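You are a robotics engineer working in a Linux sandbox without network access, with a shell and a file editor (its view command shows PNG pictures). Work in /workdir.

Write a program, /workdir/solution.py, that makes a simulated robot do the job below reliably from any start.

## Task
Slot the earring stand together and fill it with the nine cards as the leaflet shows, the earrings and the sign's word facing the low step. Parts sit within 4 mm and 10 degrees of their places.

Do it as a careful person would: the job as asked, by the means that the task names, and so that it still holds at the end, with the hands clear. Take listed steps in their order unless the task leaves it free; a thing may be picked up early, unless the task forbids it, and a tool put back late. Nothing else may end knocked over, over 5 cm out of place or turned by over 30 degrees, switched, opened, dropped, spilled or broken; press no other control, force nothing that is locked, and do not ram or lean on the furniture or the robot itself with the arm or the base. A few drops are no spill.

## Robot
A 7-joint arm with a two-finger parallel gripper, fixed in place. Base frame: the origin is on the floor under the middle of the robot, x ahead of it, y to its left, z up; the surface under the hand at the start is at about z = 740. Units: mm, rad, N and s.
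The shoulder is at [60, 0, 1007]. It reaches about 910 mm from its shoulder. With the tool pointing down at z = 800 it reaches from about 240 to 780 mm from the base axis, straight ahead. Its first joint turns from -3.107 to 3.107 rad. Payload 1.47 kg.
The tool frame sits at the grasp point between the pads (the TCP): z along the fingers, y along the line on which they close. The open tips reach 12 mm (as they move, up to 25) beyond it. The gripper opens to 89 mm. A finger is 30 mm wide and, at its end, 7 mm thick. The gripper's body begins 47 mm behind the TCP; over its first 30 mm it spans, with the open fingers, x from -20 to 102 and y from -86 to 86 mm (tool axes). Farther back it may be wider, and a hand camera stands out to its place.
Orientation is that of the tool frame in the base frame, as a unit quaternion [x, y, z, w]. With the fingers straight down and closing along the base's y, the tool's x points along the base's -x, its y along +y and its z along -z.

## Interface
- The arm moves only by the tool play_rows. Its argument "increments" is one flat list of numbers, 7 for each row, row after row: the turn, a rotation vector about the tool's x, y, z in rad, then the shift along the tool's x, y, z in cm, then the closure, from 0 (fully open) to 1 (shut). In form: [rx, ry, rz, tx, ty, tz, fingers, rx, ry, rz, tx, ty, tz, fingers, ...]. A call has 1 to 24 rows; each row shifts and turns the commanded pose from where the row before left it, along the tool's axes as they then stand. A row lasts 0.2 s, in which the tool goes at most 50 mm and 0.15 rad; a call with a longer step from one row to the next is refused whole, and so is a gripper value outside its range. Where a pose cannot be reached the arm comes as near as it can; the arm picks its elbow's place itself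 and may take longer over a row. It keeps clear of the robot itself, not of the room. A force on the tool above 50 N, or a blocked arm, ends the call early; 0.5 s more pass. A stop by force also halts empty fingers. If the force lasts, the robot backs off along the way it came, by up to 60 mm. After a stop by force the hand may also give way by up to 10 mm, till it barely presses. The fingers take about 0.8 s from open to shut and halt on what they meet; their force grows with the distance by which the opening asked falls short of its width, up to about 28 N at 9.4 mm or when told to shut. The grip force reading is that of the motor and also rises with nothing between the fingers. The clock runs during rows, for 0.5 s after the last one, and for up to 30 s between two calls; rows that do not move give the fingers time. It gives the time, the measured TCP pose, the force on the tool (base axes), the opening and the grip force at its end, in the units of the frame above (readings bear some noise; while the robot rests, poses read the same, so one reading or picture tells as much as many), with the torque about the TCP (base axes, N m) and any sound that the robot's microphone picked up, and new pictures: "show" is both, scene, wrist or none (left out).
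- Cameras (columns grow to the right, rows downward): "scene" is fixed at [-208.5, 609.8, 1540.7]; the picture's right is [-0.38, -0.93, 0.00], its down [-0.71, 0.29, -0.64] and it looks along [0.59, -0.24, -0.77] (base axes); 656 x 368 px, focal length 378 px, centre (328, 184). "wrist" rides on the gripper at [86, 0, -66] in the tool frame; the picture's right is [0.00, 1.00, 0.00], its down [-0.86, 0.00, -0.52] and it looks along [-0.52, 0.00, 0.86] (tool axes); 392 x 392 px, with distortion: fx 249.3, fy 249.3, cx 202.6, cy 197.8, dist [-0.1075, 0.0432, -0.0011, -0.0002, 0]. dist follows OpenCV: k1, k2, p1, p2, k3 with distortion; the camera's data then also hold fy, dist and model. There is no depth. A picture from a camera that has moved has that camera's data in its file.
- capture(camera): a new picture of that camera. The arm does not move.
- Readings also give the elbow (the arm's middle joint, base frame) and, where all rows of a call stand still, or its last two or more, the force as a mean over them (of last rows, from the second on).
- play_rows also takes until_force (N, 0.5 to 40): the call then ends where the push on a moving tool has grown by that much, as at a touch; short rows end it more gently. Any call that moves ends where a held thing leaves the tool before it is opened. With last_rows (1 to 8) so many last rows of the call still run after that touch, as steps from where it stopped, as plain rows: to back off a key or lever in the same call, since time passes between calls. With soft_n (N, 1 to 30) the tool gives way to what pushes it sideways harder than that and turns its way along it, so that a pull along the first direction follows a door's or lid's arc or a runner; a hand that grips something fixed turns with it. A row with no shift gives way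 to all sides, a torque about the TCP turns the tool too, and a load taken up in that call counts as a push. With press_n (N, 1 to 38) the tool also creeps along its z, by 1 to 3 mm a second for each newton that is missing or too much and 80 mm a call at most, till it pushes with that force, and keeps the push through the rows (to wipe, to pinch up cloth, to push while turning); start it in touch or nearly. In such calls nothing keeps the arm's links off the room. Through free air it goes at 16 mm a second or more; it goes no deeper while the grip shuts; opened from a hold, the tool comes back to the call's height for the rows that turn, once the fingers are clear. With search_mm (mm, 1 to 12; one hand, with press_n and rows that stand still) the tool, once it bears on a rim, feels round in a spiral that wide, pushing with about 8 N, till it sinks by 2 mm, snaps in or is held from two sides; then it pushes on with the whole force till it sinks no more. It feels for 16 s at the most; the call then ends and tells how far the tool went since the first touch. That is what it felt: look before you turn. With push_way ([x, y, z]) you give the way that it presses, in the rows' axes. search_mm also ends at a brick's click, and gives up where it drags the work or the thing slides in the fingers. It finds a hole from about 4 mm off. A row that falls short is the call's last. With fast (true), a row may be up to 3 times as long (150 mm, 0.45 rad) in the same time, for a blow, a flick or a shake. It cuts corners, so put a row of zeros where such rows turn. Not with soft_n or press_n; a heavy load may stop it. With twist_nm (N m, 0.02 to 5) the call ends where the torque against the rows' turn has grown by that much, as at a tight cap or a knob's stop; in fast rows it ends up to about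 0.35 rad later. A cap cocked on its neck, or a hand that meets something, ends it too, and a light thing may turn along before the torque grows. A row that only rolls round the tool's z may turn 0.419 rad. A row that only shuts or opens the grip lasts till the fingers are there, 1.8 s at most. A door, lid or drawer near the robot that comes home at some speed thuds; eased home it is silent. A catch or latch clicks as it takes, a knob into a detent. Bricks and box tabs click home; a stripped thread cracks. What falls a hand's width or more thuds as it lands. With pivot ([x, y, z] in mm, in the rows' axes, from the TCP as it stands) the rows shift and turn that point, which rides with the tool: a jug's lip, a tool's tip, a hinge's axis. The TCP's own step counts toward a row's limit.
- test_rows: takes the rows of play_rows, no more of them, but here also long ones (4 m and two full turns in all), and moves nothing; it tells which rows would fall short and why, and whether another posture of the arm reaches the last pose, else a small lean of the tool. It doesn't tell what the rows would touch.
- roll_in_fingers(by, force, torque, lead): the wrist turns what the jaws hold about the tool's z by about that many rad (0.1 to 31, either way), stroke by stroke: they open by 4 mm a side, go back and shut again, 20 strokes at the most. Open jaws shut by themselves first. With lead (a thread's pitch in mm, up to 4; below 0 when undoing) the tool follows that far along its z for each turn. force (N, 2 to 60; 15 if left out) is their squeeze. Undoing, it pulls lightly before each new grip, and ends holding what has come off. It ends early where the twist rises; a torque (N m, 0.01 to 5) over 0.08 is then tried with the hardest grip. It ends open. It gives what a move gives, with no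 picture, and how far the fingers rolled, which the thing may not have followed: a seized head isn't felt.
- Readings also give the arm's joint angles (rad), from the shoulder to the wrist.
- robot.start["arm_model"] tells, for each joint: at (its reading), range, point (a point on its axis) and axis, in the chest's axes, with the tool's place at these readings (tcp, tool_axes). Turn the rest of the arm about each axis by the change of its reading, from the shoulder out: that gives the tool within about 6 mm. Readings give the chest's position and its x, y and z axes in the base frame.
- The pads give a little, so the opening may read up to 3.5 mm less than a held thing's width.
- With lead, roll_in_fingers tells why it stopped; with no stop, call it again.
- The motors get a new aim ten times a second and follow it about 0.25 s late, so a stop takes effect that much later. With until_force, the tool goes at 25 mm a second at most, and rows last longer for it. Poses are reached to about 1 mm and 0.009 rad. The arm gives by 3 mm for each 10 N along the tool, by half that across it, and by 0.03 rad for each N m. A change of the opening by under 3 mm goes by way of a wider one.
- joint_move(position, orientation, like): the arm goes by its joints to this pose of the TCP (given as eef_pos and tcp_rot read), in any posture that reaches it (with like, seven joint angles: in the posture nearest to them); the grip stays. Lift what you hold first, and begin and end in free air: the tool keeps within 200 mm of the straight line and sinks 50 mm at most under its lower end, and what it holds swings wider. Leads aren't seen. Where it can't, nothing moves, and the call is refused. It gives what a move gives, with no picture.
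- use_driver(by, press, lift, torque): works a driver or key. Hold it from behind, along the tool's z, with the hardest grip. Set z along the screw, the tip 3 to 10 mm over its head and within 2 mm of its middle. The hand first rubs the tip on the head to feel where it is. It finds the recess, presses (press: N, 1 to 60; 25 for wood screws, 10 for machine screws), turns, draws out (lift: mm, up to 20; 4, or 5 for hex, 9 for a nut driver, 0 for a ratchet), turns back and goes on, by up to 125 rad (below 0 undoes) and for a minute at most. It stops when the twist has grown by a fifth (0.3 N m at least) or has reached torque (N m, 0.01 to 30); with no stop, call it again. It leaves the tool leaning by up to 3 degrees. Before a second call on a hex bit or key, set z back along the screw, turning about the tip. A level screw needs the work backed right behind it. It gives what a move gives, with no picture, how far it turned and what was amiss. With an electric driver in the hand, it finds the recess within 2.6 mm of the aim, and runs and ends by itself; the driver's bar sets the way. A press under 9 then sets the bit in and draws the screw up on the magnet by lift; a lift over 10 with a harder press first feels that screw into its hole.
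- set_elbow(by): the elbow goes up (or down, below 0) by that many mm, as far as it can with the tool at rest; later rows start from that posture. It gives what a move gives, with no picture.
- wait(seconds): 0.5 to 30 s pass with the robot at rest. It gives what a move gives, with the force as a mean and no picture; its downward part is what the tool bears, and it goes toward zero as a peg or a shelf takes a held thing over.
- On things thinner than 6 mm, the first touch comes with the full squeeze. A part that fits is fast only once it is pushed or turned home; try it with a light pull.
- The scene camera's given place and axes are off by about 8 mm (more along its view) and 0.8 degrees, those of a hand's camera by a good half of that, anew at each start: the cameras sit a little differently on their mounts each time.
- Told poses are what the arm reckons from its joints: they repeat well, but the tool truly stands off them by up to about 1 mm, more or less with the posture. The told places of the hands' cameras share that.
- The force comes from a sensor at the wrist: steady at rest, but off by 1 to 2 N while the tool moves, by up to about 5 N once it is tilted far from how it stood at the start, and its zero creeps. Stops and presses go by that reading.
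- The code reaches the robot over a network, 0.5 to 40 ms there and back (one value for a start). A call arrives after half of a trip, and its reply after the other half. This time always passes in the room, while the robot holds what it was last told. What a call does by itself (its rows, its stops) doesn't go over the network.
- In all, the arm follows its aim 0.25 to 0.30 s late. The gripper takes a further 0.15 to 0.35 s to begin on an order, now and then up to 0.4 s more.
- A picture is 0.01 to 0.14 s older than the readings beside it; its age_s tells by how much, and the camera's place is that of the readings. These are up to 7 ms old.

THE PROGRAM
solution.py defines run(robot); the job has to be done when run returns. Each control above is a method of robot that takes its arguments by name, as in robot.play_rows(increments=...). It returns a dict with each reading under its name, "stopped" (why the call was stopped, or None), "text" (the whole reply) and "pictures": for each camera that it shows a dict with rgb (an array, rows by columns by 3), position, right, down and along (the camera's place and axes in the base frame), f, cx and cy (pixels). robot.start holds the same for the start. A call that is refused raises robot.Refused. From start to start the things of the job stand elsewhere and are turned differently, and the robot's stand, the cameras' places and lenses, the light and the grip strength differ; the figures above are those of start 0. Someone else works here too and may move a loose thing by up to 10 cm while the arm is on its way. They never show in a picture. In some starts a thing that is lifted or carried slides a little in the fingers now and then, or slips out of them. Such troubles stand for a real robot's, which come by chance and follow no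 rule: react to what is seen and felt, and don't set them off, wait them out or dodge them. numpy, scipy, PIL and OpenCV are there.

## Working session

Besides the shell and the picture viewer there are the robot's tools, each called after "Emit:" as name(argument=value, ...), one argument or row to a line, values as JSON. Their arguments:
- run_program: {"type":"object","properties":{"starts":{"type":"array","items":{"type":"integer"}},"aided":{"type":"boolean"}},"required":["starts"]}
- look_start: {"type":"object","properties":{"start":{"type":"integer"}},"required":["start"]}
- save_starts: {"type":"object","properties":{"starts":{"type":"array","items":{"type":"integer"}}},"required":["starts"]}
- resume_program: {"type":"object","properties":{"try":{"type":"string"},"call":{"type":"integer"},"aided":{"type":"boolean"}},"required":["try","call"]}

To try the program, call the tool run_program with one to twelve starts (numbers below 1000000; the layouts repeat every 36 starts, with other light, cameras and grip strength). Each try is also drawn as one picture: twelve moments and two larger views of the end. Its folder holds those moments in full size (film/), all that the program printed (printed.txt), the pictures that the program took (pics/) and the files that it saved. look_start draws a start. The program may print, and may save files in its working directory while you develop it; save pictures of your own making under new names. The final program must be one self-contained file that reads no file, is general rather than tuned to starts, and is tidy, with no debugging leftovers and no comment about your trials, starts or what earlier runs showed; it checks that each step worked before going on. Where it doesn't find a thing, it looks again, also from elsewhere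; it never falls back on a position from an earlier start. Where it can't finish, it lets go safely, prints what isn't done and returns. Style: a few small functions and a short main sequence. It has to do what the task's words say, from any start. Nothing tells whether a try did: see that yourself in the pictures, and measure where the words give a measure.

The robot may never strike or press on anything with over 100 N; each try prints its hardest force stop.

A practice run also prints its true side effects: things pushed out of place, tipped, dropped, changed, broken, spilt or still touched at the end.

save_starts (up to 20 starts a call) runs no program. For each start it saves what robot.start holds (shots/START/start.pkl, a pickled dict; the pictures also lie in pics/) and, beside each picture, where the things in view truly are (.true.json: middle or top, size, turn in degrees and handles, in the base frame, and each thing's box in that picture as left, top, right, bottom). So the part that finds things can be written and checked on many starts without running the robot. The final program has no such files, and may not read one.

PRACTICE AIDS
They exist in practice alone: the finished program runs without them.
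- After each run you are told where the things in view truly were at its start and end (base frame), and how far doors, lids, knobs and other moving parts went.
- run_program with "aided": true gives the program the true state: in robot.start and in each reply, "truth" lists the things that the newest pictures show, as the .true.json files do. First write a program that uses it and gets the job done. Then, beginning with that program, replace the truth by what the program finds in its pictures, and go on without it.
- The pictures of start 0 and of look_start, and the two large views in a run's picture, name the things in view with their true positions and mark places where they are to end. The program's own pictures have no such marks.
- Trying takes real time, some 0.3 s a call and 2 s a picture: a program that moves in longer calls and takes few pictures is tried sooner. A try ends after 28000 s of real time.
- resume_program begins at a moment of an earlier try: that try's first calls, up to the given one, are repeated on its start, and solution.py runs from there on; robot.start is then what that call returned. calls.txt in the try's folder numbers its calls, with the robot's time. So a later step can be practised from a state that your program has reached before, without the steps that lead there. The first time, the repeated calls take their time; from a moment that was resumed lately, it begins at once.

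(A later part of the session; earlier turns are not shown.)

```bash
cd /workdir && cat src/g_hand.py tmp/dbg.py tmp/common.py tmp/t10.py tmp/build.sh
```

```text
# ---------------------------------------------------------------- handling

class GiveUp(Exception):
    pass


class Grip:
    """A way to hold a part: the tool's pose in the part's frame before and after the fingers shut."""

    def __init__(self, cost, before, after, approach, thickness, opening):
        self.cost, self.before, self.after = cost, before, after
        self.approach, self.thickness, self.opening = approach, thickness, opening


def grips(spots, top, low, thickness, gaps, leans=(0,), face=np.eye(4)):
    """Grips from above at spots along x, with the fingers from the height top down to low."""
    pitches = (0, 0.15, -0.15, 0.3, -0.3, 0.45, -0.45, 0.6, -0.6)
    for x, side, pitch, lean, gap in itertools.product(spots, (0, np.pi), pitches, leans, gaps):
        corner = 16 * abs(np.sin(pitch))
        tips = face @ pose((x, 0, low + corner))
        tool = turned(z=side) @ DOWN @ turned(y=pitch) @ pose((0, 0, -fingertip(thickness)))
        cost = abs(x - spots[0]) / 60 + abs(pitch - 0.04) + 4 * abs(lean) + 0.3 * (gap != gaps[0])
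        if top - low - corner > 4:
            yield Grip(cost, tips @ turned(x=lean) @ tool, tips @ tool, pose(face[:3, 2] * (top - low + 15)),
                       thickness, thickness + 2 * gap)


def grips_on(shape, T):
    along = (0, 18, -18, 36, -36, 54, -54)
    if shape is SIDE:
        return grips([62], 173.5, 138, 6, [10])
    if shape is CARD:
        return grips([0], 56, 40, 2, [8])
    if shape is SIGN:
        return grips(along[:5], 42, 17, 4, [10], (0, 0.1, -0.1))
    turns = upper_face(T)
    if turns == 0:
        low = -6 + 14 * abs(T[2, 1])
        return grips(along, 9, min(low, 0), 24, [6, 3.5], (0, 0.2, -0.2))
    top, thickness = (12, 18) if turns % 2 else (9, 24)
    return grips(along, top, top - 9, thickness, [4], (0, 0.2, -0.2), turned(x=turns * np.pi / 2))


DEPTH = {SIDE: 11.5, RAIL: 11, CARD: 9, SIGN: 24}
PLAY = {SIDE: (1.5, 1, 0.5, 0.012, 0.003, 0.008), RAIL: (3, 3, 1, 0.005, 0.005, 0.02),
        CARD: (1.2, 1, 0.5, 0.045, 0.004, 0.01), SIGN: (6, 1, 0.5, 0.02, 0.003, 0.008)}


def target(part):
    """Where the part is to sit, by the parts that bear it."""
    left, right = (apply(s.pose @ inv(s.place) @ part.place, (x, 0, 0))
                   for s, x in ((part.supports[0], -SIDE_X), (part.supports[-1], SIDE_X)))
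    return pose((left + right) / 2, (0, 0, np.arctan2(*(right - left)[1::-1])))


def plan(bench, shape, start, goals, obstacles):
    """The cheapest grip and goal with room and reach at both ends, as (cost, grip, goal)."""
    arm, best = bench.arm, (3.0, None, None)
    for grip, goal in itertools.product(sorted(grips_on(shape, start), key=lambda g: g.cost), goals):
        if grip.cost > best[0]:
            break
        tools = [start @ grip.before, start @ grip.approach @ grip.before,
                 goal @ grip.after, raised(goal @ grip.after, DEPTH[shape] + 12)]
        spare = min(arm.spare_reach(tool) for tool in tools)
        first, last = arm.heading(tools[0])[1], arm.heading(tools[2])[1]
        cost = grip.cost + 0.02 * max(25 - spare, 0) + 0.02 * abs(first - 0.3) + 0.04 * abs(last - first)
        if spare > 4 and cost < best[0]:
            gap = min(bench.room(tools, grip.opening, obstacles, enough=3),
                      clearance(np.concatenate([solids(tool, BODY) for tool in tools]), obstacles, 8) - 5)
            best = min(best, (cost + max(2.5 - gap, 0), grip, goal), key=lambda option: option[0])
    return best


def both_ways(part, goal):
    return [goal, goal @ turned(z=np.pi)] if part.shape is RAIL else [goal]


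def lose(bench, part):
    part.last_seen, part.pose, part.seated = part.pose, None, False
    raise Trouble("it is not where it was expected")


def pick(bench, part, grip):
    arm = bench.arm
    arm.grip(grip.opening)
    view = bench.look_from(part.pose @ grip.approach @ grip.before)
    if not bench.refit(part, [view], PLAY[part.shape]):
        lose(bench, part)
    if part.shape is RAIL and walnut_share(bench, part.pose, [view], bench.others(part)) < 0.7:
        lose(bench, part)
    grasp = part.pose @ grip.before
    arm.move(arm.within_reach(part.pose @ grip.approach @ grip.before))
    if not arm.move(grasp, 4, until_force=6) and np.linalg.norm((arm.pose - grasp)[:3, 3]) > 3:
        arm.move(part.pose @ grip.approach @ grip.before)
        lose(bench, part)
    arm.grip(0)
    note("gripped", part.name, arm.width, arm.force, arm.reply["gripper_force"], round(grip.cost, 2))
    if not 0.5 * grip.thickness < arm.width < 1.2 * grip.thickness + 1.5:
        arm.grip(grip.opening)
        arm.move(part.pose @ grip.approach @ grip.before)
        lose(bench, part)
    bench.held, bench.hold = part, untwist(twist(inv(arm.pose) @ grasp) * (1, 0, 1, 0, 1, 0)) @ inv(grip.after)
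    bench.origin = arm.pose
    if not arm.move(raised(arm.aim, 20), 4, until_force=15):
        raise Trouble("it did not come free")


def see_hold(bench, view):
    """Measure how the held part sits in the fingers."""
    part, blocks = bench.held, bench.others(bench.held)
    pads = apply(inv(bench.hold), (0, 0, 15))
    firm, firm_score = fit(part.shape, part.pose, [view], blocks, (0.6, 0.5, 0.6, 0.008, 0.005, 0.005), pads)
    slid, slid_score = fit(part.shape, firm, [view], blocks, (3, 0.2, 3, 0.005, 0.05, 0.003), pads)
    bench.hold = inv(bench.arm.pose) @ (slid if slid_score > firm_score + 0.04 else firm)


def line_up(bench, part):
    """Hold the part over its place and measure both. Gives the tool's pose that seats it."""
    for _ in range(4):
        above = raised(target(part) @ inv(bench.hold), DEPTH[part.shape] + 12)
        if np.linalg.norm((above - bench.arm.aim)[:2, 3]) > 15:
            bench.travel(above)
        else:
            bench.arm.move(above, 5)
        view = bench.arm.look()
        see_hold(bench, view)
        if not see_stand(bench, view, [levelled(bench.base.pose)], NUDGED):
            find_stand(bench)
            continue
        for support in part.supports:
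            bench.refit(support, [view], (0.4, 0.4, 0.3, 0.005, 0.002, 0.003))
        home = target(part) @ inv(bench.hold)
        if np.linalg.norm((home - above)[:2, 3]) < 8:
            return home
    raise Trouble("it could not be lined up")


def push_home(arm, home):
    """Go down gently until the part bears. Gives how far short of home it stays."""
    short = np.inf
    for force in (4, 5, 6, 6):
        arm.move(raised(home, -2.5), 1.5, until_force=force)
        before, short = short, arm.pose[2, 3] - home[2, 3]
        if short < 2 or short > before - 0.5:
            break
    return short


def let_go(bench, grip, rest):
    """Open the fingers and draw them off the part, which is then expected at the pose rest."""
    arm, part = bench.arm, bench.held
    back = (arm.aim @ bench.hold)[:3, :3] @ grip.approach[:3, 3]
    arm.grip(grip.opening)
    bench.held, part.pose = None, rest
    arm.move(arm.within_reach(pose(1.3 * back) @ arm.aim), 8)


def insert(bench, part, grip):
    arm, depth = bench.arm, DEPTH[part.shape]
    for x, y in [(0, 0), (0, 0), (2.5, 0), (-2.5, 0), (0, 1.5), (0, -1.5), (5, 0), (-5, 0)]:
        home = line_up(bench, part)
        home = pose(target(part)[:3, :3] @ (x, y, 0)) @ home
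        arm.move(raised(home, depth + 5), 4, until_force=6)
        short = push_home(arm, home)
        note("inserted", part.name, (x, y), round(short, 1), arm.force)
        if arm.width < 0.5 * grip.thickness:
            raise Trouble("it slipped out")
        if short < 3.5:
            return let_go(bench, grip, target(part))
        arm.move(raised(arm.aim, depth + 10 - short), 4)
    raise Trouble("it did not go in")


def check_seat(bench, part):
    """See that the part sits in its place."""
    for toward in (None, (0, -0.4, 1), (-0.4, -0.1, 1)):
        middle = apply(part.pose, part.shape.corners.mean(0))
        view = bench.look_at(middle, bench.base.pose[:3, :3] @ toward, 220) if toward else bench.arm.look()
        see_stand(bench, view, [levelled(bench.base.pose)], NUDGED)
        leans = (0.16, 0.08, 0, -0.14) if part.shape is CARD else (0,)
        T, score = best_fit(part.shape, [target(part) @ turned(x=lean) for lean in leans], [view],
                            bench.others(part), (0.7, 0.7, 1.5, 0.02, 0.012, 0.006))
        miss = np.linalg.norm((T - target(part))[:3, 3]) + SIDE_X * abs(T[2, 0])
        note("check", part.name, round(score, 2), (twist(inv(target(part)) @ T) * K).round(1))
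        if score > SEEN and miss < 3.5:
            part.pose, part.seated = target(part) @ turned(x=leans[0]), True
            return
    lose(bench, part)


def plan_move(bench, rail, obstacles):
    """A grip and a free spot for a rail, where it stands upright or tips toward that."""
    turns = upper_face(rail.pose)
    roll, rest = [(0, 0), (-0.62, 0), (-2.0, -np.pi / 2), (0.62, 0)][turns]
    lowest = 12 * abs(np.sin(roll)) + 9 * abs(np.cos(roll))
    spots = [(x, y) for x in (245, 0, 130) for y in (-125, -70, -150, -100, -45)]
    for drop, (x, y) in itertools.product((0.5, 6, 12, 20) if turns else (0.5,), spots):
        goals = [T @ turned(x=roll) for T in both_ways(rail, bench.board.pose @ pose((x, y, lowest + drop)))]
        if clearance(solids(goals[0], RAIL.boxes), solids_of([p for p in bench.parts[1:] if p is not rail])) > 22:
            _, grip, goal = plan(bench, RAIL, rail.pose, goals, obstacles)
            if grip:
                return grip, goal, raised(goal @ turned(x=rest - roll), 10 - lowest - drop)
    return None, None, None


def move_rail(bench, rail):
    """Lay a rail where it can be gripped for its seat. False if that can't be done now."""
    obstacles = bench.obstacles(rail)
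    if not plan(bench, RAIL, rail.pose, [rail.pose], obstacles)[1]:
        return False
    grip, goal, rest = plan_move(bench, rail, obstacles)
    if not grip:
        return False
    pick(bench, rail, grip)
    bench.travel(raised(goal @ inv(bench.hold), 15))
    bench.arm.move(goal @ inv(bench.hold), 2, until_force=4)
    let_go(bench, grip, rest)
    inspect_rail(bench, rail)
    return True


def free_rails(bench):
    """Move the rails that the sides would shut in."""
    for rail in bench.rails:
        if rail.pose is None:
            find_again(bench, rail)
        later = np.concatenate([bench.obstacles(rail, *bench.sides)]
                               + [solids(target(side), SIDE.boxes) for side in bench.sides])
        if not plan(bench, RAIL, rail.pose, [rail.pose], later)[0] < 0.8 and \
                plan(bench, RAIL, rail.pose, [rail.pose], bench.obstacles(rail, *bench.sides))[0] < \
                plan(bench, RAIL, rail.pose, [rail.pose], later)[0] - 0.3:
            move_rail(bench, rail)


def choose_rail(bench, rail):
    """Of the loose rails, take the handiest one for this seat, and see that it lies right."""
    loose = [other for other in bench.rails if other.pose is not None and not other.seated]
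    handiest = min(loose, key=lambda other: upper_face(other.pose) % 2
                   + plan(bench, RAIL, other.pose, [other.pose], bench.obstacles(other))[0])
    rail.pose, handiest.pose = handiest.pose, rail.pose
    if rail.last_seen is not None or rail.pose[2, 2] < 1 - 1e-9:
        rail.last_seen = rail.pose
        inspect_rail(bench, rail)
    for _ in range(4):
        if rail.pose is None:
            raise Trouble("it was not seen")
        goals = both_ways(rail, target(rail))
        if upper_face(rail.pose) == 0 and plan(bench, RAIL, rail.pose, goals, bench.obstacles(rail))[0] < 1.5:
            return
        if not move_rail(bench, rail):
            return


def recover(bench):
    """Leave the hand empty and clear: put back what it still holds."""
    arm, part = bench.arm, bench.held
    if part and arm.width > 1:
        bench.travel(raised(bench.origin, 25))
        arm.move(bench.origin, 2, until_force=5)
        part.pose, bench.held = arm.pose @ bench.hold, None
        arm.grip(arm.width + 10)
    elif part:
        part.last_seen, part.pose, bench.held = arm.pose @ bench.hold, None, None
    arm.move(arm.within_reach(raised(arm.aim, 45)), 10)


def put_in(bench, part):
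    if part.shape is SIDE:
        free_rails(bench)
    if part.pose is None:
        find_again(bench, part)
    if part.shape is RAIL:
        choose_rail(bench, part)
    _, grip, goal = plan(bench, part.shape, part.pose, both_ways(part, target(part)), bench.obstacles(part))
    if not grip:
        raise Trouble("there is no room to grip it")
    flip = inv(target(part)) @ goal
    pick(bench, part, grip)
    bench.hold = bench.hold @ flip
    insert(bench, part, grip)
    check_seat(bench, part)


def run(robot):
    bench = Bench(robot)
    try:
        survey(bench)
        for part in bench.parts[2:]:
            for _ in range(4):
                try:
                    if not part.seated:
                        put_in(bench, part)
                except Trouble as trouble:
                    print(f"{part.name}: {trouble}")
                    recover(bench)
            if not part.seated:
                break
    except (Trouble, GiveUp) as trouble:
        print(trouble)
    bench.arm.move(bench.arm.within_reach(raised(bench.arm.aim, 60)))
    missing = [part.name for part in bench.parts[2:] if not part.seated]
    print("Not done: " + ", ".join(missing) if missing else "The stand is complete.")


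import pickle as _pickle
K = np.array([1, 1, 1, 57.3, 57.3, 57.3])
_notes = None
def note(*a):
    print(_rec.n, *a, file=_notes, flush=True)
class _Rec:
    def __init__(s, r):
        s._r = r; s.start = r.start; s.Refused = r.Refused; s._f = open('log.pkl', 'wb'); _pickle.dump(('start', {}, r.start), s._f); s.n = 0
        s.fits = open('fits.pkl', 'wb')
    def __getattr__(s, name):
        def call(**kw):
            try:
                out = getattr(s._r, name)(**kw)
            except s.Refused as e:
                note('   # REFUSED', name, e); s.n += 1; _pickle.dump((name, kw, {'refused': str(e)}), s._f); raise
            s.n += 1
            _pickle.dump((name, kw, out), s._f); s._f.flush()
            extra = [l for l in out['text'].split('\n') if l.split(':')[0] not in ('time','eef_pos','tcp_rot','force','moment','gripper_width','gripper_force','joint angles','elbow','chest position','chest axes',"joints allow a turn about the tool's z of",'taken','mean force')]
            extra = [l[:110] for l in extra if 'as much as was asked' not in l]
            if extra: note('   #', name, out.get('time'), extra)
            if name == 'capture' and out.get('truth') and _bench.held:
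                p = _bench.held; T = _bench.arm.pose @ _bench.hold; c = apply(T, (p.shape.corners.min(0) + p.shape.corners.max(0)) / 2)
                key = p.name if p.shape is CARD else p.name.split()[-1]
                x = min([x for x in out['truth'] if key in x['name']], key=lambda x: np.linalg.norm(x['centre'] - c), default=None)
                if x: note('  held truth', p.name, (T[:3, :3].T @ (x['centre'] - c)).round(1), x['tilt'], round(np.degrees(np.arccos(min(T[2, 2], 1))), 1))
            return out
        return call
_names = {id(BASE): 'BASE', id(SIDE): 'SIDE', id(RAIL): 'RAIL', id(SIGN): 'SIGN', id(CARD): 'CARD', id(BOARD): 'BOARD'}
_fit = fit
def fit(shape, guess, views, blocks, sigma, pivot=(0, 0, 0), *a, **k):
    import sys
    T, score = _fit(shape, guess, views, blocks, sigma, pivot, *a, **k)
    f = sys._getframe(1); who = f.f_code.co_name
    while who in ('refit', '<listcomp>', '<genexpr>', 'best_fit'): f = f.f_back; who = f.f_code.co_name
    nm = _names.get(id(shape), 'STAND')
    _pickle.dump(dict(n=_rec.n, who=who, shape=nm, geom=(shape.edges, shape.boxes) if nm == 'STAND' else None, guess=guess, T=T, score=score, views=[(v.call, v.pose) for v in views], blocks=blocks.astype('f4'), sigma=sigma, pivot=pivot, mat=_bench.mat, board=_bench.board.pose), _rec.fits); _rec.fits.flush()
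    if who not in ('find_mount', 'fit_rail', 'name_cards', 'check_seat', 'survey'):
        note('  fit', who, nm, round(score, 2), (twist(inv(guess @ pose(pivot)) @ T @ pose(pivot)) * K).round(1))
    return T, score
_look = Arm.look
def _look2(self):
    v = _look(self); v.call = _rec.n; return v
Arm.look = _look2
_binit = Bench.__init__
def _binit2(self, robot):
    global _bench
    _binit(self, robot); _bench = self
Bench.__init__ = _binit2
_tinit = Trouble.__init__
Trouble.__init__ = lambda s, *a: (note('TROUBLE', *a), _tinit(s, *a))[1]
_run = run
def run(robot):
    global _rec, _notes
    np.set_printoptions(suppress=True, linewidth=200)
    _notes = open('notes.txt', 'w')
    _rec = _Rec(robot)
    _run(_rec)
import pickle,time,json,glob,sys,os
exec(''.join(open(f).read() for f in sorted(glob.glob('/workdir/src/[a-y]_*.py'))))
np.set_printoptions(suppress=True,linewidth=200)
def true_board(s):
    t=json.load(open(f'/workdir/shots/{s%36}/pics/000_scene.true.json'))['things']
    sg=[x for x in t if 'sign' in x['name']][0]
    R=turned(z=np.radians(sg['yaw']))
    return pose(np.array(sg['centre'])-apply(R,[-240,65,21]))@R

def load(path):
    out=[]
    with open(path,'rb') as f:
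        while True:
            try: out.append(pickle.load(f))
            except EOFError: break
    return out
def views_of(L,mount=np.eye(4)):
    out=[]
    for i,(n,k,r) in enumerate(L):
        if 'eef_pos' in r: last=r
        if r.get('pictures') and 'wrist' in r['pictures']:
            T=pose(last['eef_pos'],Rotation.from_quat(last['tcp_rot']).as_rotvec())
            v=View(r['pictures']['wrist'],mount,T,last['gripper_width']); v.tool=T; v.call=i; v.truth=r.get('truth'); v.width=last['gripper_width']; out.append(v)
    return out
def draw(v,items,sc=1.7,blocks=None,flip=True):
    im=cv2.resize(v.rgb[...,::-1].astype('u1'),None,fx=sc,fy=sc,interpolation=cv2.INTER_CUBIC)
    for it in items:
        shape,T=it[:2]; col=it[2] if len(it)>2 else (0,0,255)
        bl=np.concatenate([np.zeros((0,5,3))]+[solids(o[1],o[0].boxes) for o in items if o is not it]) if blocks is None else blocks
        for u in Trace(v,shape,T,bl,2).uv: cv2.circle(im,tuple(np.rint(((u+.5)*sc-.5)*16).astype(int)),12,col,-1,cv2.LINE_AA,4)
    return np.ascontiguousarray(im[::-1,::-1]) if flip else im
def sheet(ims,nc,path='tmp/v.png'):
    ims=list(ims)
    while len(ims)%nc: ims.append(ims[0]*0)
    cv2.imwrite(path,np.vstack([np.hstack(ims[i:i+nc]) for i in range(0,len(ims),nc)]))
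SH={'BASE':BASE,'SIDE':SIDE,'RAIL':RAIL,'SIGN':SIGN,'CARD':CARD,'BOARD':BOARD}
_cache={}
def run_data(d):
    if d not in _cache:
        _cache.clear()
        L=load(f'{d}/log.pkl'); F=load(f'{d}/fits.pkl')
        for f in F:
            f['sh']=SH.get(f['shape']) or Shape([f['geom'][0]],f['geom'][1])
        _cache[d]=(L,F)
    return _cache[d]
def view_at(L,i,P=None):
    last=[r for n,k,r in L[:i+1] if 'eef_pos' in r][-1]
    T=pose(last['eef_pos'],Rotation.from_quat(last['tcp_rot']).as_rotvec())
    v=View(L[i][2]['pictures']['wrist'],np.eye(4),T,last['gripper_width']); v.tool=T; v.call=i; v.truth=L[i][2].get('truth'); v.width=last['gripper_width']
    if P is not None: v.pose=P
    return v
exec(open('tmp/common.py').read())
class R: pass
def truth_rails(s):
    out=[]
    for x in json.load(open(f'shots/{s}/pics/000_scene.true.json'))['things']:
        if 'rail' in x['name']:
            T=pose(x['centre'],(0,0,np.radians(x['yaw']))); t=np.radians(x['tilt'])
            c=true_board(s)[:3,3]-T[:3,3]
            out.append(T@turned(x=t*np.sign(c@T[:3,1])))
    return out
for s in range(36):
    r=R(); r.start=pickle.load(open(f'shots/{s}/start.pkl','rb')); b=Bench(r); B=true_board(s); lay_out(b,B); b.base.pose=raised(B,18); t=time.time()
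    for p,T in zip(b.rails,truth_rails(s)): p.pose=T
    out=[]
    for p in b.parts[2:]:
        if p.pose is None: out.append('  - '); p.pose=target(p); continue
        if p.shape is SIDE:
          for rail in b.rails:
            if rail.pose is None: continue
            later = np.concatenate([b.obstacles(rail, *b.sides)] + [solids(target(side), SIDE.boxes) for side in b.sides])
            c=plan(b,RAIL,rail.pose,[rail.pose],later)[0]
            if c>.8 and plan(b,RAIL,rail.pose,[rail.pose],b.obstacles(rail,*b.sides))[0]<c-.3:
                g,goal,rest=plan_move(b,rail,b.obstacles(rail)) if plan(b,RAIL,rail.pose,[rail.pose],b.obstacles(rail))[1] else (None,)*3
                out.append('[mv %s]'%(g and round(g.cost,1)))
                if g: rail.pose=rest
        if p.shape is RAIL and upper_face(p.pose):
            g,goal,rest=plan_move(b,p,b.obstacles(p)); out.append('[roll %s %s]'%(g and round(g.cost,1),g and apply(inv(B),goal[:3,3]).round()))
            if g: p.pose=rest
        c,g,goal=plan(b,p.shape,p.pose,both_ways(p,target(p)),b.obstacles(p)); out.append('%.1f'%c); p.pose=target(p)
    print(s,' '.join(out),round(time.time()-t,1))
cd /workdir; cat src/*.py tmp/dbg.py > solution.py; python -m pyflakes solution.py 2>/dev/null | head
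```

```bash
cd /workdir && sh tmp/build.sh; ls runs/010_start12 | head; cat tmp/show.py tmp/calls.py
```

```text
calls.txt
film
film.png
fits.pkl
log.pkl
notes.txt
pics
printed.txt
solution.py
# usage: show.py scale ncols run:call[:n] ...
exec(open('/workdir/tmp/common.py').read())
sc=float(sys.argv[1]); nc=int(sys.argv[2]); ims=[]; d=None
for a in sys.argv[3:]:
    p=a.split(':')
    if p[0]: d=glob.glob(f'/workdir/runs/{p[0].replace("s","_start")}')[0]
    L,F=run_data(d); i=int(p[1])
    fs=[f for f in F if any(c==i for c,_ in f['views']) and f['who']!='find_mount']
    if len(p)>2: fs=[f for f in fs if f['shape'] in p[2].split(',')]
    P=dict(fs[-1]['views'])[i] if fs else None
    v=view_at(L,i,P); im=draw(v,[],sc,flip=False)
    best={}
    for f in fs:
        key=(f['shape'],tuple((f['T'][:3,3]/40).round()))
        if key not in best or f['score']>best[key]['score']: best[key]=f
    for f in best.values():
        col={'STAND':(0,255,0)}.get(f['shape'],(0,0,255) if f['score']>.5 else (255,0,255))
        for u in Trace(v,f['sh'],f['T'],f['blocks'],2).uv: cv2.circle(im,tuple(np.rint(((u+.5)*sc-.5)*16).astype(int)),12,col,-1,cv2.LINE_AA,4)
    cv2.putText(im,a,(5,20),0,.7,(0,0,255),2); ims.append(im)
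sheet(ims,nc,'/workdir/tmp/v.png')
exec(open('/workdir/tmp/common.py').read())
d=sys.argv[1]; a=int(sys.argv[2]); b=int(sys.argv[3])
s=int(d.rstrip('/').split('start')[1].split('_')[0]); TB=true_board(s)
L=load(f'{d}/log.pkl')
for i,(n,k,r) in enumerate(L):
    if a<=i<=b:
        if 'eef_pos' in r:
            T=inv(TB)@pose(r['eef_pos'],Rotation.from_quat(r['tcp_rot']).as_rotvec())
            print(i,n,r['time'],len(k.get('increments',[]))//7,{x:y for x,y in k.items() if x not in('increments','position','orientation','like')},T[:3,3].round(1),'z',T[:3,2].round(3),'hd',round(np.degrees(np.arctan2(T[1,0],T[0,0])),1),'F',r['force'],'M',r['moment'],'w',r['gripper_width'],r['gripper_force'],(r['stopped'] or '')[:60])
            if len(sys.argv)>4: print(np.reshape(k.get('increments',[]),(-1,7)).round(3))
        else: print(i,n)
```

Emit:
run_program(
  starts=[8,22,13,0],
  aided=true,
)

```text
start 8: the program ran to its end; ended at 293 s after 151 calls; force stops 0; side effects: none; picture: runs/011_start8/film.png
truly, at the start (base frame, mm): stepped side middle [504.0, 370.0, 847.0], turned -45.0 degrees; stepped side middle [568.0, 306.0, 847.0], turned -45.0 degrees; slotted rail middle [385.0, 187.0, 761.0], turned -45.0 degrees; red disc earring card middle [77.0, 579.0, 786.0], turned -45.0 degrees; teal disc earring card middle [160.0, 574.0, 786.0], turned -45.0 degrees; yellow disc earring card middle [-5.0, 584.0, 786.0], turned -45.0 degrees; slotted rail middle [424.0, 226.0, 761.0], turned -45.0 degrees; teal drop earring card middle [72.0, 662.0, 786.0], turned -45.0 degrees; yellow drop earring card middle [82.0, 496.0, 786.0], turned -45.0 degrees; red drop earring card middle [121.0, 535.0, 786.0], turned -45.0 degrees; slotted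 rail middle [462.0, 264.0, 761.0], turned -45.0 degrees; yellow bar earring card middle [38.0, 540.0, 786.0], turned -45.0 degrees; red bar earring card middle [33.0, 623.0, 786.0], turned -45.0 degrees; teal bar earring card middle [116.0, 618.0, 786.0], turned -45.0 degrees; earrings sign middle [202.0, 689.0, 773.0], turned -45.0 degrees; earring stand base middle [325.0, 474.0, 761.0], turned -45.0 degrees
truly, at the end (base frame, mm): stepped side middle [266.0, 534.0, 851.0], turned -45.0 degrees; stepped side middle [386.0, 414.0, 851.0], turned -45.0 degrees; slotted rail middle [350.0, 499.0, 863.0], turned -45.0 degrees; red disc earring card middle [246.0, 471.0, 823.0], turned -45.0 degrees; teal disc earring card middle [284.0, 433.0, 823.0], turned -45.0 degrees; yellow disc earring card middle [322.0, 394.0, 823.0], turned -45.0 degrees; slotted rail middle [320.0, 467.0, 829.0], turned -45.0 degrees; teal drop earring card middle [71.0, 661.0, 785.0], turned -45.0 degrees; yellow drop earring card middle [81.0, 495.0, 785.0], turned -45.0 degrees; red drop earring card middle [120.0, 534.0, 785.0], turned -45.0 degrees; slotted rail middle [288.0, 437.0, 795.0], turned -45.0 degrees; yellow bar earring card middle [37.0, 539.0, 785.0], turned -45.0 degrees; red bar earring card middle [32.0, 622.0, 785.0], turned -45.0 degrees; teal bar earring card middle [115.0, 617.0, 785.0], turned -45.0 degrees; earrings sign middle [202.0, 689.0, 773.0], turned -45.0 degrees; earring stand base middle [325.0, 474.0, 761.0], turned -45.0 degrees
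red drop: it is not where it was expected
it was not found
Not done: red drop, yellow drop, teal drop, teal bar, red bar, yellow bar, sign

start 22: the program ran to its end; ended at 251 s after 131 calls; force stops 0; side effects: none; picture: runs/011_start22/film.png
truly, at the start (base frame, mm): stepped side middle [504.0, 299.0, 847.0], turned -45.0 degrees; stepped side middle [568.0, 235.0, 847.0], turned -45.0 degrees; slotted rail middle [385.0, 117.0, 761.0], turned -45.0 degrees; red disc earring card middle [77.0, 509.0, 786.0], turned -45.0 degrees; teal disc earring card middle [160.0, 504.0, 786.0], turned -45.0 degrees; yellow disc earring card middle [-5.0, 514.0, 786.0], turned -45.0 degrees; slotted rail middle [424.0, 155.0, 761.0], turned -45.0 degrees; teal drop earring card middle [72.0, 591.0, 786.0], turned -45.0 degrees; yellow drop earring card middle [82.0, 426.0, 786.0], turned -45.0 degrees; red drop earring card middle [121.0, 465.0, 786.0], turned -45.0 degrees; slotted rail middle [462.0, 193.0, 761.0], turned -45.0 degrees; yellow bar earring card middle [38.0, 470.0, 786.0], turned -45.0 degrees; red bar earring card middle [33.0, 552.0, 786.0], turned -45.0 degrees; teal bar earring card middle [116.0, 547.0, 786.0], turned -45.0 degrees; earrings sign middle [202.0, 619.0, 773.0], turned -45.0 degrees; earring stand board middle [308.0, 385.0, 753.0], turned -45.0 degrees
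truly, at the end (base frame, mm): stepped side middle [265.0, 463.0, 851.0], turned -45.0 degrees; stepped side middle [386.0, 343.0, 851.0], turned -45.0 degrees; slotted rail middle [289.0, 366.0, 795.0], turned -45.0 degrees; red disc earring card middle [76.0, 508.0, 785.0], turned -45.0 degrees; teal disc earring card middle [159.0, 503.0, 785.0], turned -45.0 degrees; yellow disc earring card middle [323.0, 324.0, 823.0], turned -45.0 degrees; slotted rail middle [320.0, 397.0, 829.0], turned -45.0 degrees; teal drop earring card middle [71.0, 590.0, 785.0], turned -45.0 degrees; yellow drop earring card middle [81.0, 425.0, 785.0], turned -45.0 degrees; red drop earring card middle [120.0, 464.0, 785.0], turned -45.0 degrees; slotted rail middle [351.0, 428.0, 863.0], turned -45.0 degrees; yellow bar earring card middle [37.0, 469.0, 785.0], turned -45.0 degrees; red bar earring card middle [32.0, 551.0, 785.0], turned -45.0 degrees; teal bar earring card middle [115.0, 546.0, 785.0], turned -45.0 degrees; earrings sign middle [202.0, 619.0, 773.0], turned -45.0 degrees; earring stand base middle [325.0, 403.0, 761.0], turned -45.0 degrees
teal disc: it is not where it was expected
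it was not found
Not done: teal disc, red disc, red drop, yellow drop, teal drop, teal bar, red bar, yellow bar, sign

start 13: the program ran to its end; ended at 346 s after 165 calls; force stops 0; side effects: none; picture: runs/011_start13/film.png
truly, at the start (base frame, mm): stepped side middle [504.0, 441.0, 847.0], turned -45.0 degrees; stepped side middle [568.0, 377.0, 847.0], turned -45.0 degrees; slotted rail middle [354.0, 272.0, 761.0], turned 147.0 degrees; red disc earring card middle [77.0, 650.0, 786.0], turned -45.0 degrees; teal disc earring card middle [160.0, 645.0, 786.0], turned -45.0 degrees; yellow disc earring card middle [-5.0, 655.0, 786.0], turned -45.0 degrees; slotted rail middle [424.0, 296.0, 761.0], turned -45.0 degrees; teal drop earring card middle [72.0, 733.0, 786.0], turned -45.0 degrees; yellow drop earring card middle [82.0, 567.0, 786.0], turned -45.0 degrees; red drop earring card middle [121.0, 606.0, 786.0], turned -45.0 degrees; slotted rail middle [682.0, 358.0, 752.0], turned 43.0 degrees; yellow bar earring card middle [38.0, 611.0, 786.0], turned -45.0 degrees; red bar earring card middle [33.0, 694.0, 786.0], turned -45.0 degrees; teal bar earring card middle [116.0, 689.0, 786.0], turned -45.0 degrees; earrings sign middle [202.0, 760.0, 773.0], turned -45.0 degrees; earring stand base middle [325.0, 544.0, 761.0], turned -45.0 degrees
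truly, at the end (base frame, mm): stepped side middle [265.0, 605.0, 851.0], turned -45.0 degrees; stepped side middle [386.0, 485.0, 851.0], turned -45.0 degrees; slotted rail middle [319.0, 539.0, 829.0], turned 135.0 degrees; red disc earring card middle [76.0, 649.0, 785.0], turned -45.0 degrees; teal disc earring card middle [159.0, 644.0, 785.0], turned -45.0 degrees; yellow disc earring card middle [323.0, 465.0, 823.0], turned -45.0 degrees; slotted rail middle [288.0, 508.0, 795.0], turned -45.0 degrees; teal drop earring card middle [71.0, 732.0, 785.0], turned -45.0 degrees; yellow drop earring card middle [81.0, 566.0, 785.0], turned -45.0 degrees; red drop earring card middle [120.0, 605.0, 785.0], turned -45.0 degrees; slotted rail middle [351.0, 570.0, 863.0], turned 135.0 degrees; yellow bar earring card middle [37.0, 610.0, 785.0], turned -45.0 degrees; red bar earring card middle [32.0, 693.0, 785.0], turned -45.0 degrees; teal bar earring card middle [115.0, 688.0, 785.0], turned -45.0 degrees; earrings sign middle [202.0, 760.0, 773.0], turned -45.0 degrees; earring stand base middle [325.0, 545.0, 761.0], turned -45.0 degrees
teal disc: it is not where it was expected
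it was not found
Not done: teal disc, red disc, red drop, yellow drop, teal drop, teal bar, red bar, yellow bar, sign

start 0: the program ran to its end; ended at 345 s after 181 calls; force stops 0; side effects: none; picture: runs/011_start0/film.png
truly, at the start (base frame, mm): stepped side middle [575.0, 370.0, 847.0], turned -45.0 degrees; stepped side middle [639.0, 306.0, 847.0], turned -45.0 degrees; slotted rail middle [405.0, 197.0, 758.0], turned 143.0 degrees; red disc earring card middle [148.0, 579.0, 786.0], turned -45.0 degrees; teal disc earring card middle [231.0, 574.0, 786.0], turned -45.0 degrees; yellow disc earring card middle [65.0, 584.0, 786.0], turned -45.0 degrees; slotted rail middle [494.0, 226.0, 761.0], turned -45.0 degrees; teal drop earring card middle [143.0, 662.0, 786.0], turned -45.0 degrees; yellow drop earring card middle [153.0, 496.0, 786.0], turned -45.0 degrees; red drop earring card middle [192.0, 535.0, 786.0], turned -45.0 degrees; slotted rail middle [529.0, 387.0, 761.0], turned 35.0 degrees; yellow bar earring card middle [109.0, 540.0, 786.0], turned -45.0 degrees; red bar earring card middle [104.0, 623.0, 786.0], turned -45.0 degrees; teal bar earring card middle [187.0, 618.0, 786.0], turned -45.0 degrees; earrings sign middle [272.0, 689.0, 773.0], turned -45.0 degrees; earring stand base middle [396.0, 474.0, 761.0], turned -45.0 degrees
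truly, at the end (base frame, mm): stepped side middle [336.0, 534.0, 851.0], turned -45.0 degrees; stepped side middle [456.0, 414.0, 851.0], turned -45.0 degrees; slotted rail middle [390.0, 468.0, 829.0], turned 135.0 degrees; red disc earring card middle [317.0, 470.0, 823.0], turned -45.0 degrees; teal disc earring card middle [355.0, 432.0, 823.0], turned -45.0 degrees; yellow disc earring card middle [394.0, 394.0, 823.0], turned -45.0 degrees; slotted rail middle [421.0, 499.0, 863.0], turned -45.0 degrees; teal drop earring card middle [142.0, 661.0, 785.0], turned -45.0 degrees; yellow drop earring card middle [152.0, 495.0, 785.0], turned -45.0 degrees; red drop earring card middle [424.0, 425.0, 857.0], turned -45.0 degrees; slotted rail middle [359.0, 437.0, 795.0], turned 135.0 degrees; yellow bar earring card middle [108.0, 539.0, 785.0], turned -45.0 degrees; red bar earring card middle [103.0, 622.0, 785.0], turned -45.0 degrees; teal bar earring card middle [186.0, 617.0, 785.0], turned -45.0 degrees; earrings sign middle [272.0, 689.0, 773.0], turned -45.0 degrees; earring stand base middle [396.0, 474.0, 761.0], turned -45.0 degrees
yellow drop: it is not where it was expected
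it was not found
Not done: yellow drop, teal drop, teal bar, red bar, yellow bar, sign
```

```bash
cd /workdir && for s in 8 22 13 0; do echo == $s; grep -n -B6 -m1 TROUBLE runs/011_start$s/notes.txt | cut -c1-200; grep -E "mount|cards|rail [01]|inspect" runs/011_start$s/notes.txt | cut -c1-200; done
```

```text
== 8
85-127   fit see_stand STAND 0.7 [-0.1  0.3  0.   0.  -0.   0.1]
86-127   fit line_up RAIL 0.64 [-0.1  0.1  0.  -0.  -0.  -0. ]
87-129 inserted red disc (0, 0) 0.6 [-0.2 -0.5  1. ]
88-132   fit see_stand STAND 0.72 [-0.1 -0.2  0.4  0.  -0.  -0. ]
89-132 check red disc 0.85 [ 0.1  0.5  0.5  8.6 -0.1  0. ]
90-134   fit pick CARD 0.45 [ 0.   0.6  0.   0.5 -0.  -0.3]
91:134 TROUBLE it is not where it was expected
15 mount [ 0.83 -8.65  5.05 -0.23 -0.07  0.14] [ 0.46 -8.65  5.05 -0.23  0.01  0.14] 14
22 cards [0 8 4 5 2 6 7 3 1] [0.84 0.75 0.86 0.75 0.75 0.81 0.67 0.66 0.62]
22 rail 0.86
22 rail 0.81
22 rail 0.77
64 check low rail 0.71 [-0.3 -0.   0.2  0.   0.1 -0.1]
77 check middle rail 0.75 [ 0.4  0.2  0.2 -0.1 -0.   0.1]
91 check top rail 0.77 [-0.6 -0.  -0.1  0.1  0.   0.1]
== 22
65-106   fit see_stand STAND 0.65 [-0.2  0.2 -0.2 -0.1  0.1  0.1]
66-106   fit line_up RAIL 0.72 [-0.   0.1  0.  -0.  -0.   0.1]
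67-109 inserted yellow disc (0, 0) 1.1 [-0.1 -0.1  0.5]
68-112   fit see_stand STAND 0.64 [ 0.   0.5 -0.3  0.   0.  -0.1]
69-112 check yellow disc 0.79 [ 0.1  0.5  0.6  8.4 -0.   0.1]
70-114   fit pick CARD 0.45 [-0.3  1.2 -0.1  1.5 -0.  -1.1]
71:114 TROUBLE it is not where it was expected
19 mount [ 2.12  0.97 -7.6   0.62  0.18  0.07] [ 3.92  0.97 -7.6   0.62 -0.21  0.07] 14
26 cards [0 8 4 5 2 6 7 3 1] [0.84 0.68 0.83 0.71 0.72 0.79 0.64 0.64 0.58]
26 rail 0.83
26 rail 0.81
26 rail 0.73
69 check low rail 0.66 [ 0.2  0.   0.6 -0.1 -0.1  0.1]
82 check middle rail 0.71 [ 0.3 -0.1  0.4  0.  -0.3  0.2]
96 check top rail 0.68 [-0.   0.1 -0.2  0.1 -0.2 -0.1]
== 13
72-145   fit see_stand STAND 0.56 [ 0.2  0.8 -0.4 -0.  -0.   0. ]
73-145   fit line_up RAIL 0.62 [ 0.1  0.4  0.1 -0.   0.  -0.1]
74-147 inserted yellow disc (0, 0) 1.1 [0.  0.2 0.4]
75-150   fit see_stand STAND 0.59 [-0.1 -0.1  0.1 -0.  -0.  -0. ]
76-150 check yellow disc 0.7 [0.2 0.5 1.1 8.9 0.  0.2]
77-152   fit pick CARD 0.43 [-0.   0.4  0.1  1.3 -0.  -0.5]
78:152 TROUBLE it is not where it was expected
17 mount [-2.46 -1.63  9.38 -0.34  0.34  0.11] [-1.18 -1.63  9.37 -0.34  0.07  0.11] 14
24 cards [0 8 4 5 2 6 7 3 1] [0.84 0.76 0.87 0.75 0.74 0.81 0.6  0.63 0.57]
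24 rail 0.65
24 rail 0.75
24 rail 0.66
67 check low rail 0.55 [ 0.   0.6  0.4 -0.2  0.2 -0.1]
73 inspect 0.64 [-0.1  0.3  0.6  2.5  0.1  0.1] 0
88 check middle rail 0.6 [-0.5  0.1  0.5 -0.1  0.2 -0.1]
94 inspect 0.63 [ 0.5 -1.  -0.5  1.3  0.1  0.1] 3
100 gripped top rail 17.9 [ 0.1 -0.1  0.2] 28.2 0.11
116 inspect 0.68 [ 0.1  9.3 -0.4  0.  -0.  -0. ] 0
132 check top rail 0.46 [ 0.1 -0.  -0.2 -0.   0.1  0. ]
134 check top rail 0.67 [-0.1  0.2  0.1  0.8  0.   0.1]
== 0
97-157   fit see_stand STAND 0.72 [-0.3  0.3 -0.  -0.1  0.1 -0.1]
98-157   fit line_up RAIL 0.78 [ 0.2  0.2  0.1 -0.   0.  -0. ]
99-159 inserted red drop (0, 0) 1.1 [-0.1  0.7  0.6]
100-162   fit see_stand STAND 0.71 [ 0.1 -0.2  0.3 -0.1  0.  -0. ]
101-162 check red drop 0.81 [ 0.1  0.4  0.5  8.5 -0.   0.1]
102-164   fit pick CARD 0.41 [ 0.1  0.1 -0.   1.   0.  -0.3]
103:164 TROUBLE it is not where it was expected
17 mount [3.22 2.23 0.97 0.08 0.85 0.32] [4.48 2.23 0.96 0.08 0.58 0.32] 14
24 cards [0 8 4 5 2 6 7 3 1] [0.82 0.68 0.86 0.69 0.72 0.81 0.66 0.63 0.6 ]
24 rail 0.78
24 rail 0.77
24 rail 0.74
67 check low rail 0.69 [-0.2 -0.   0.5  0.   0.1  0.1]
73 inspect 0.79 [-0.1  0.7  1.2 -0.3 -0.8  0.7] 0
90 check middle rail 0.74 [ 0.5  0.2  0.3 -0.1 -0.1 -0. ]
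109 check top rail 0.61 [ 0.   0.  -0.  -0.2  0.1 -0. ]
```

```bash
cd /workdir && python tmp/show.py 1.6 2 011s8:134 011s22:114 011s13:152 011s0:164; grep -h "fit pick" runs/011_*/notes.txt | awk '{print $4,$5}' | sort | awk '{a[$1]=a[$1]" "$2} END{for(k in a) print k,a[k]}'; grep -h "held truth" runs/011_*/notes.txt | cut -c1-100 | head -50
```

```text
SIDE  0.56 0.58 0.69 0.71 0.72 0.73 0.74 0.74
CARD  0.41 0.43 0.45 0.45 0.56 0.69 0.72 0.73 0.74 0.74 0.74 0.75 0.76
RAIL  0.56 0.62 0.66 0.71 0.73 0.74 0.76 0.76 0.77 0.79 0.82 0.83 0.86
34   held truth left side [ 0.3 -1.  -0.6] 0 0.2
47   held truth right side [-0.6 -0.8 -0.5] 0 0.3
62   held truth low rail [ 0.1  0.1 -1.5] 0 0.1
84   held truth middle rail [ 2.   0.  -0.8] 1 0.2
102   held truth top rail [ 2.3 -0.  -1.7] 0 0.1
118   held truth yellow disc [ 1.8  0.8 -1.2] 0 0.2
131   held truth teal disc [ 1.9  0.7 -0.7] 0 0.3
144   held truth red disc [ 2.   0.8 -1.3] 0 0.1
157   held truth red drop [ 1.7 -0.2 -1.5] 0 0.2
34   held truth left side [ 1.   0.4 -0.5] 0 0.3
47   held truth right side [ 0.7  0.7 -0.3] 0 0.1
61   held truth low rail [ 0.6 -0.5 -2.1] 0 0.2
83   held truth middle rail [ 1.  -0.3 -1. ] 0 0.2
126   held truth top rail [ 0.8 -0.6 -1.2] 0 0.1
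145   held truth yellow disc [ 0.2  0.2 -1.8] 0 0.1
36   held truth left side [ 1.1 -0.2 -2.3] 0 0.2
49   held truth right side [ 1.2 -0.3 -1.8] 0 0.2
63   held truth low rail [ 0.7  1.2 -2.4] 0 0.2
77   held truth middle rail [-0.3  0.5 -3. ] 0 0.1
91   held truth top rail [ 0.3  0.9 -2.3] 0 0.2
106   held truth yellow disc [ 0.3  0.7 -3.1] 0 0.1
32   held truth left side [-0.7  0.1 -0.8] 0 0.5
45   held truth right side [-0.5  0.8 -1.2] 0 0.3
59   held truth low rail [-0.8  0.7 -1.5] 0 0.1
72   held truth middle rail [-1.1  0.2 -1.7] 0 0.3
86   held truth top rail [-1.2  0.3 -3.1] 2 0.1
100   held truth yellow disc [-1.  -0.1 -1.1] 0 0.2
113   held truth teal disc [-1.5  0.4 -1.4] 0 0.1
127   held truth red disc [-0.9 -0.1 -0.7] 0 0.2
```

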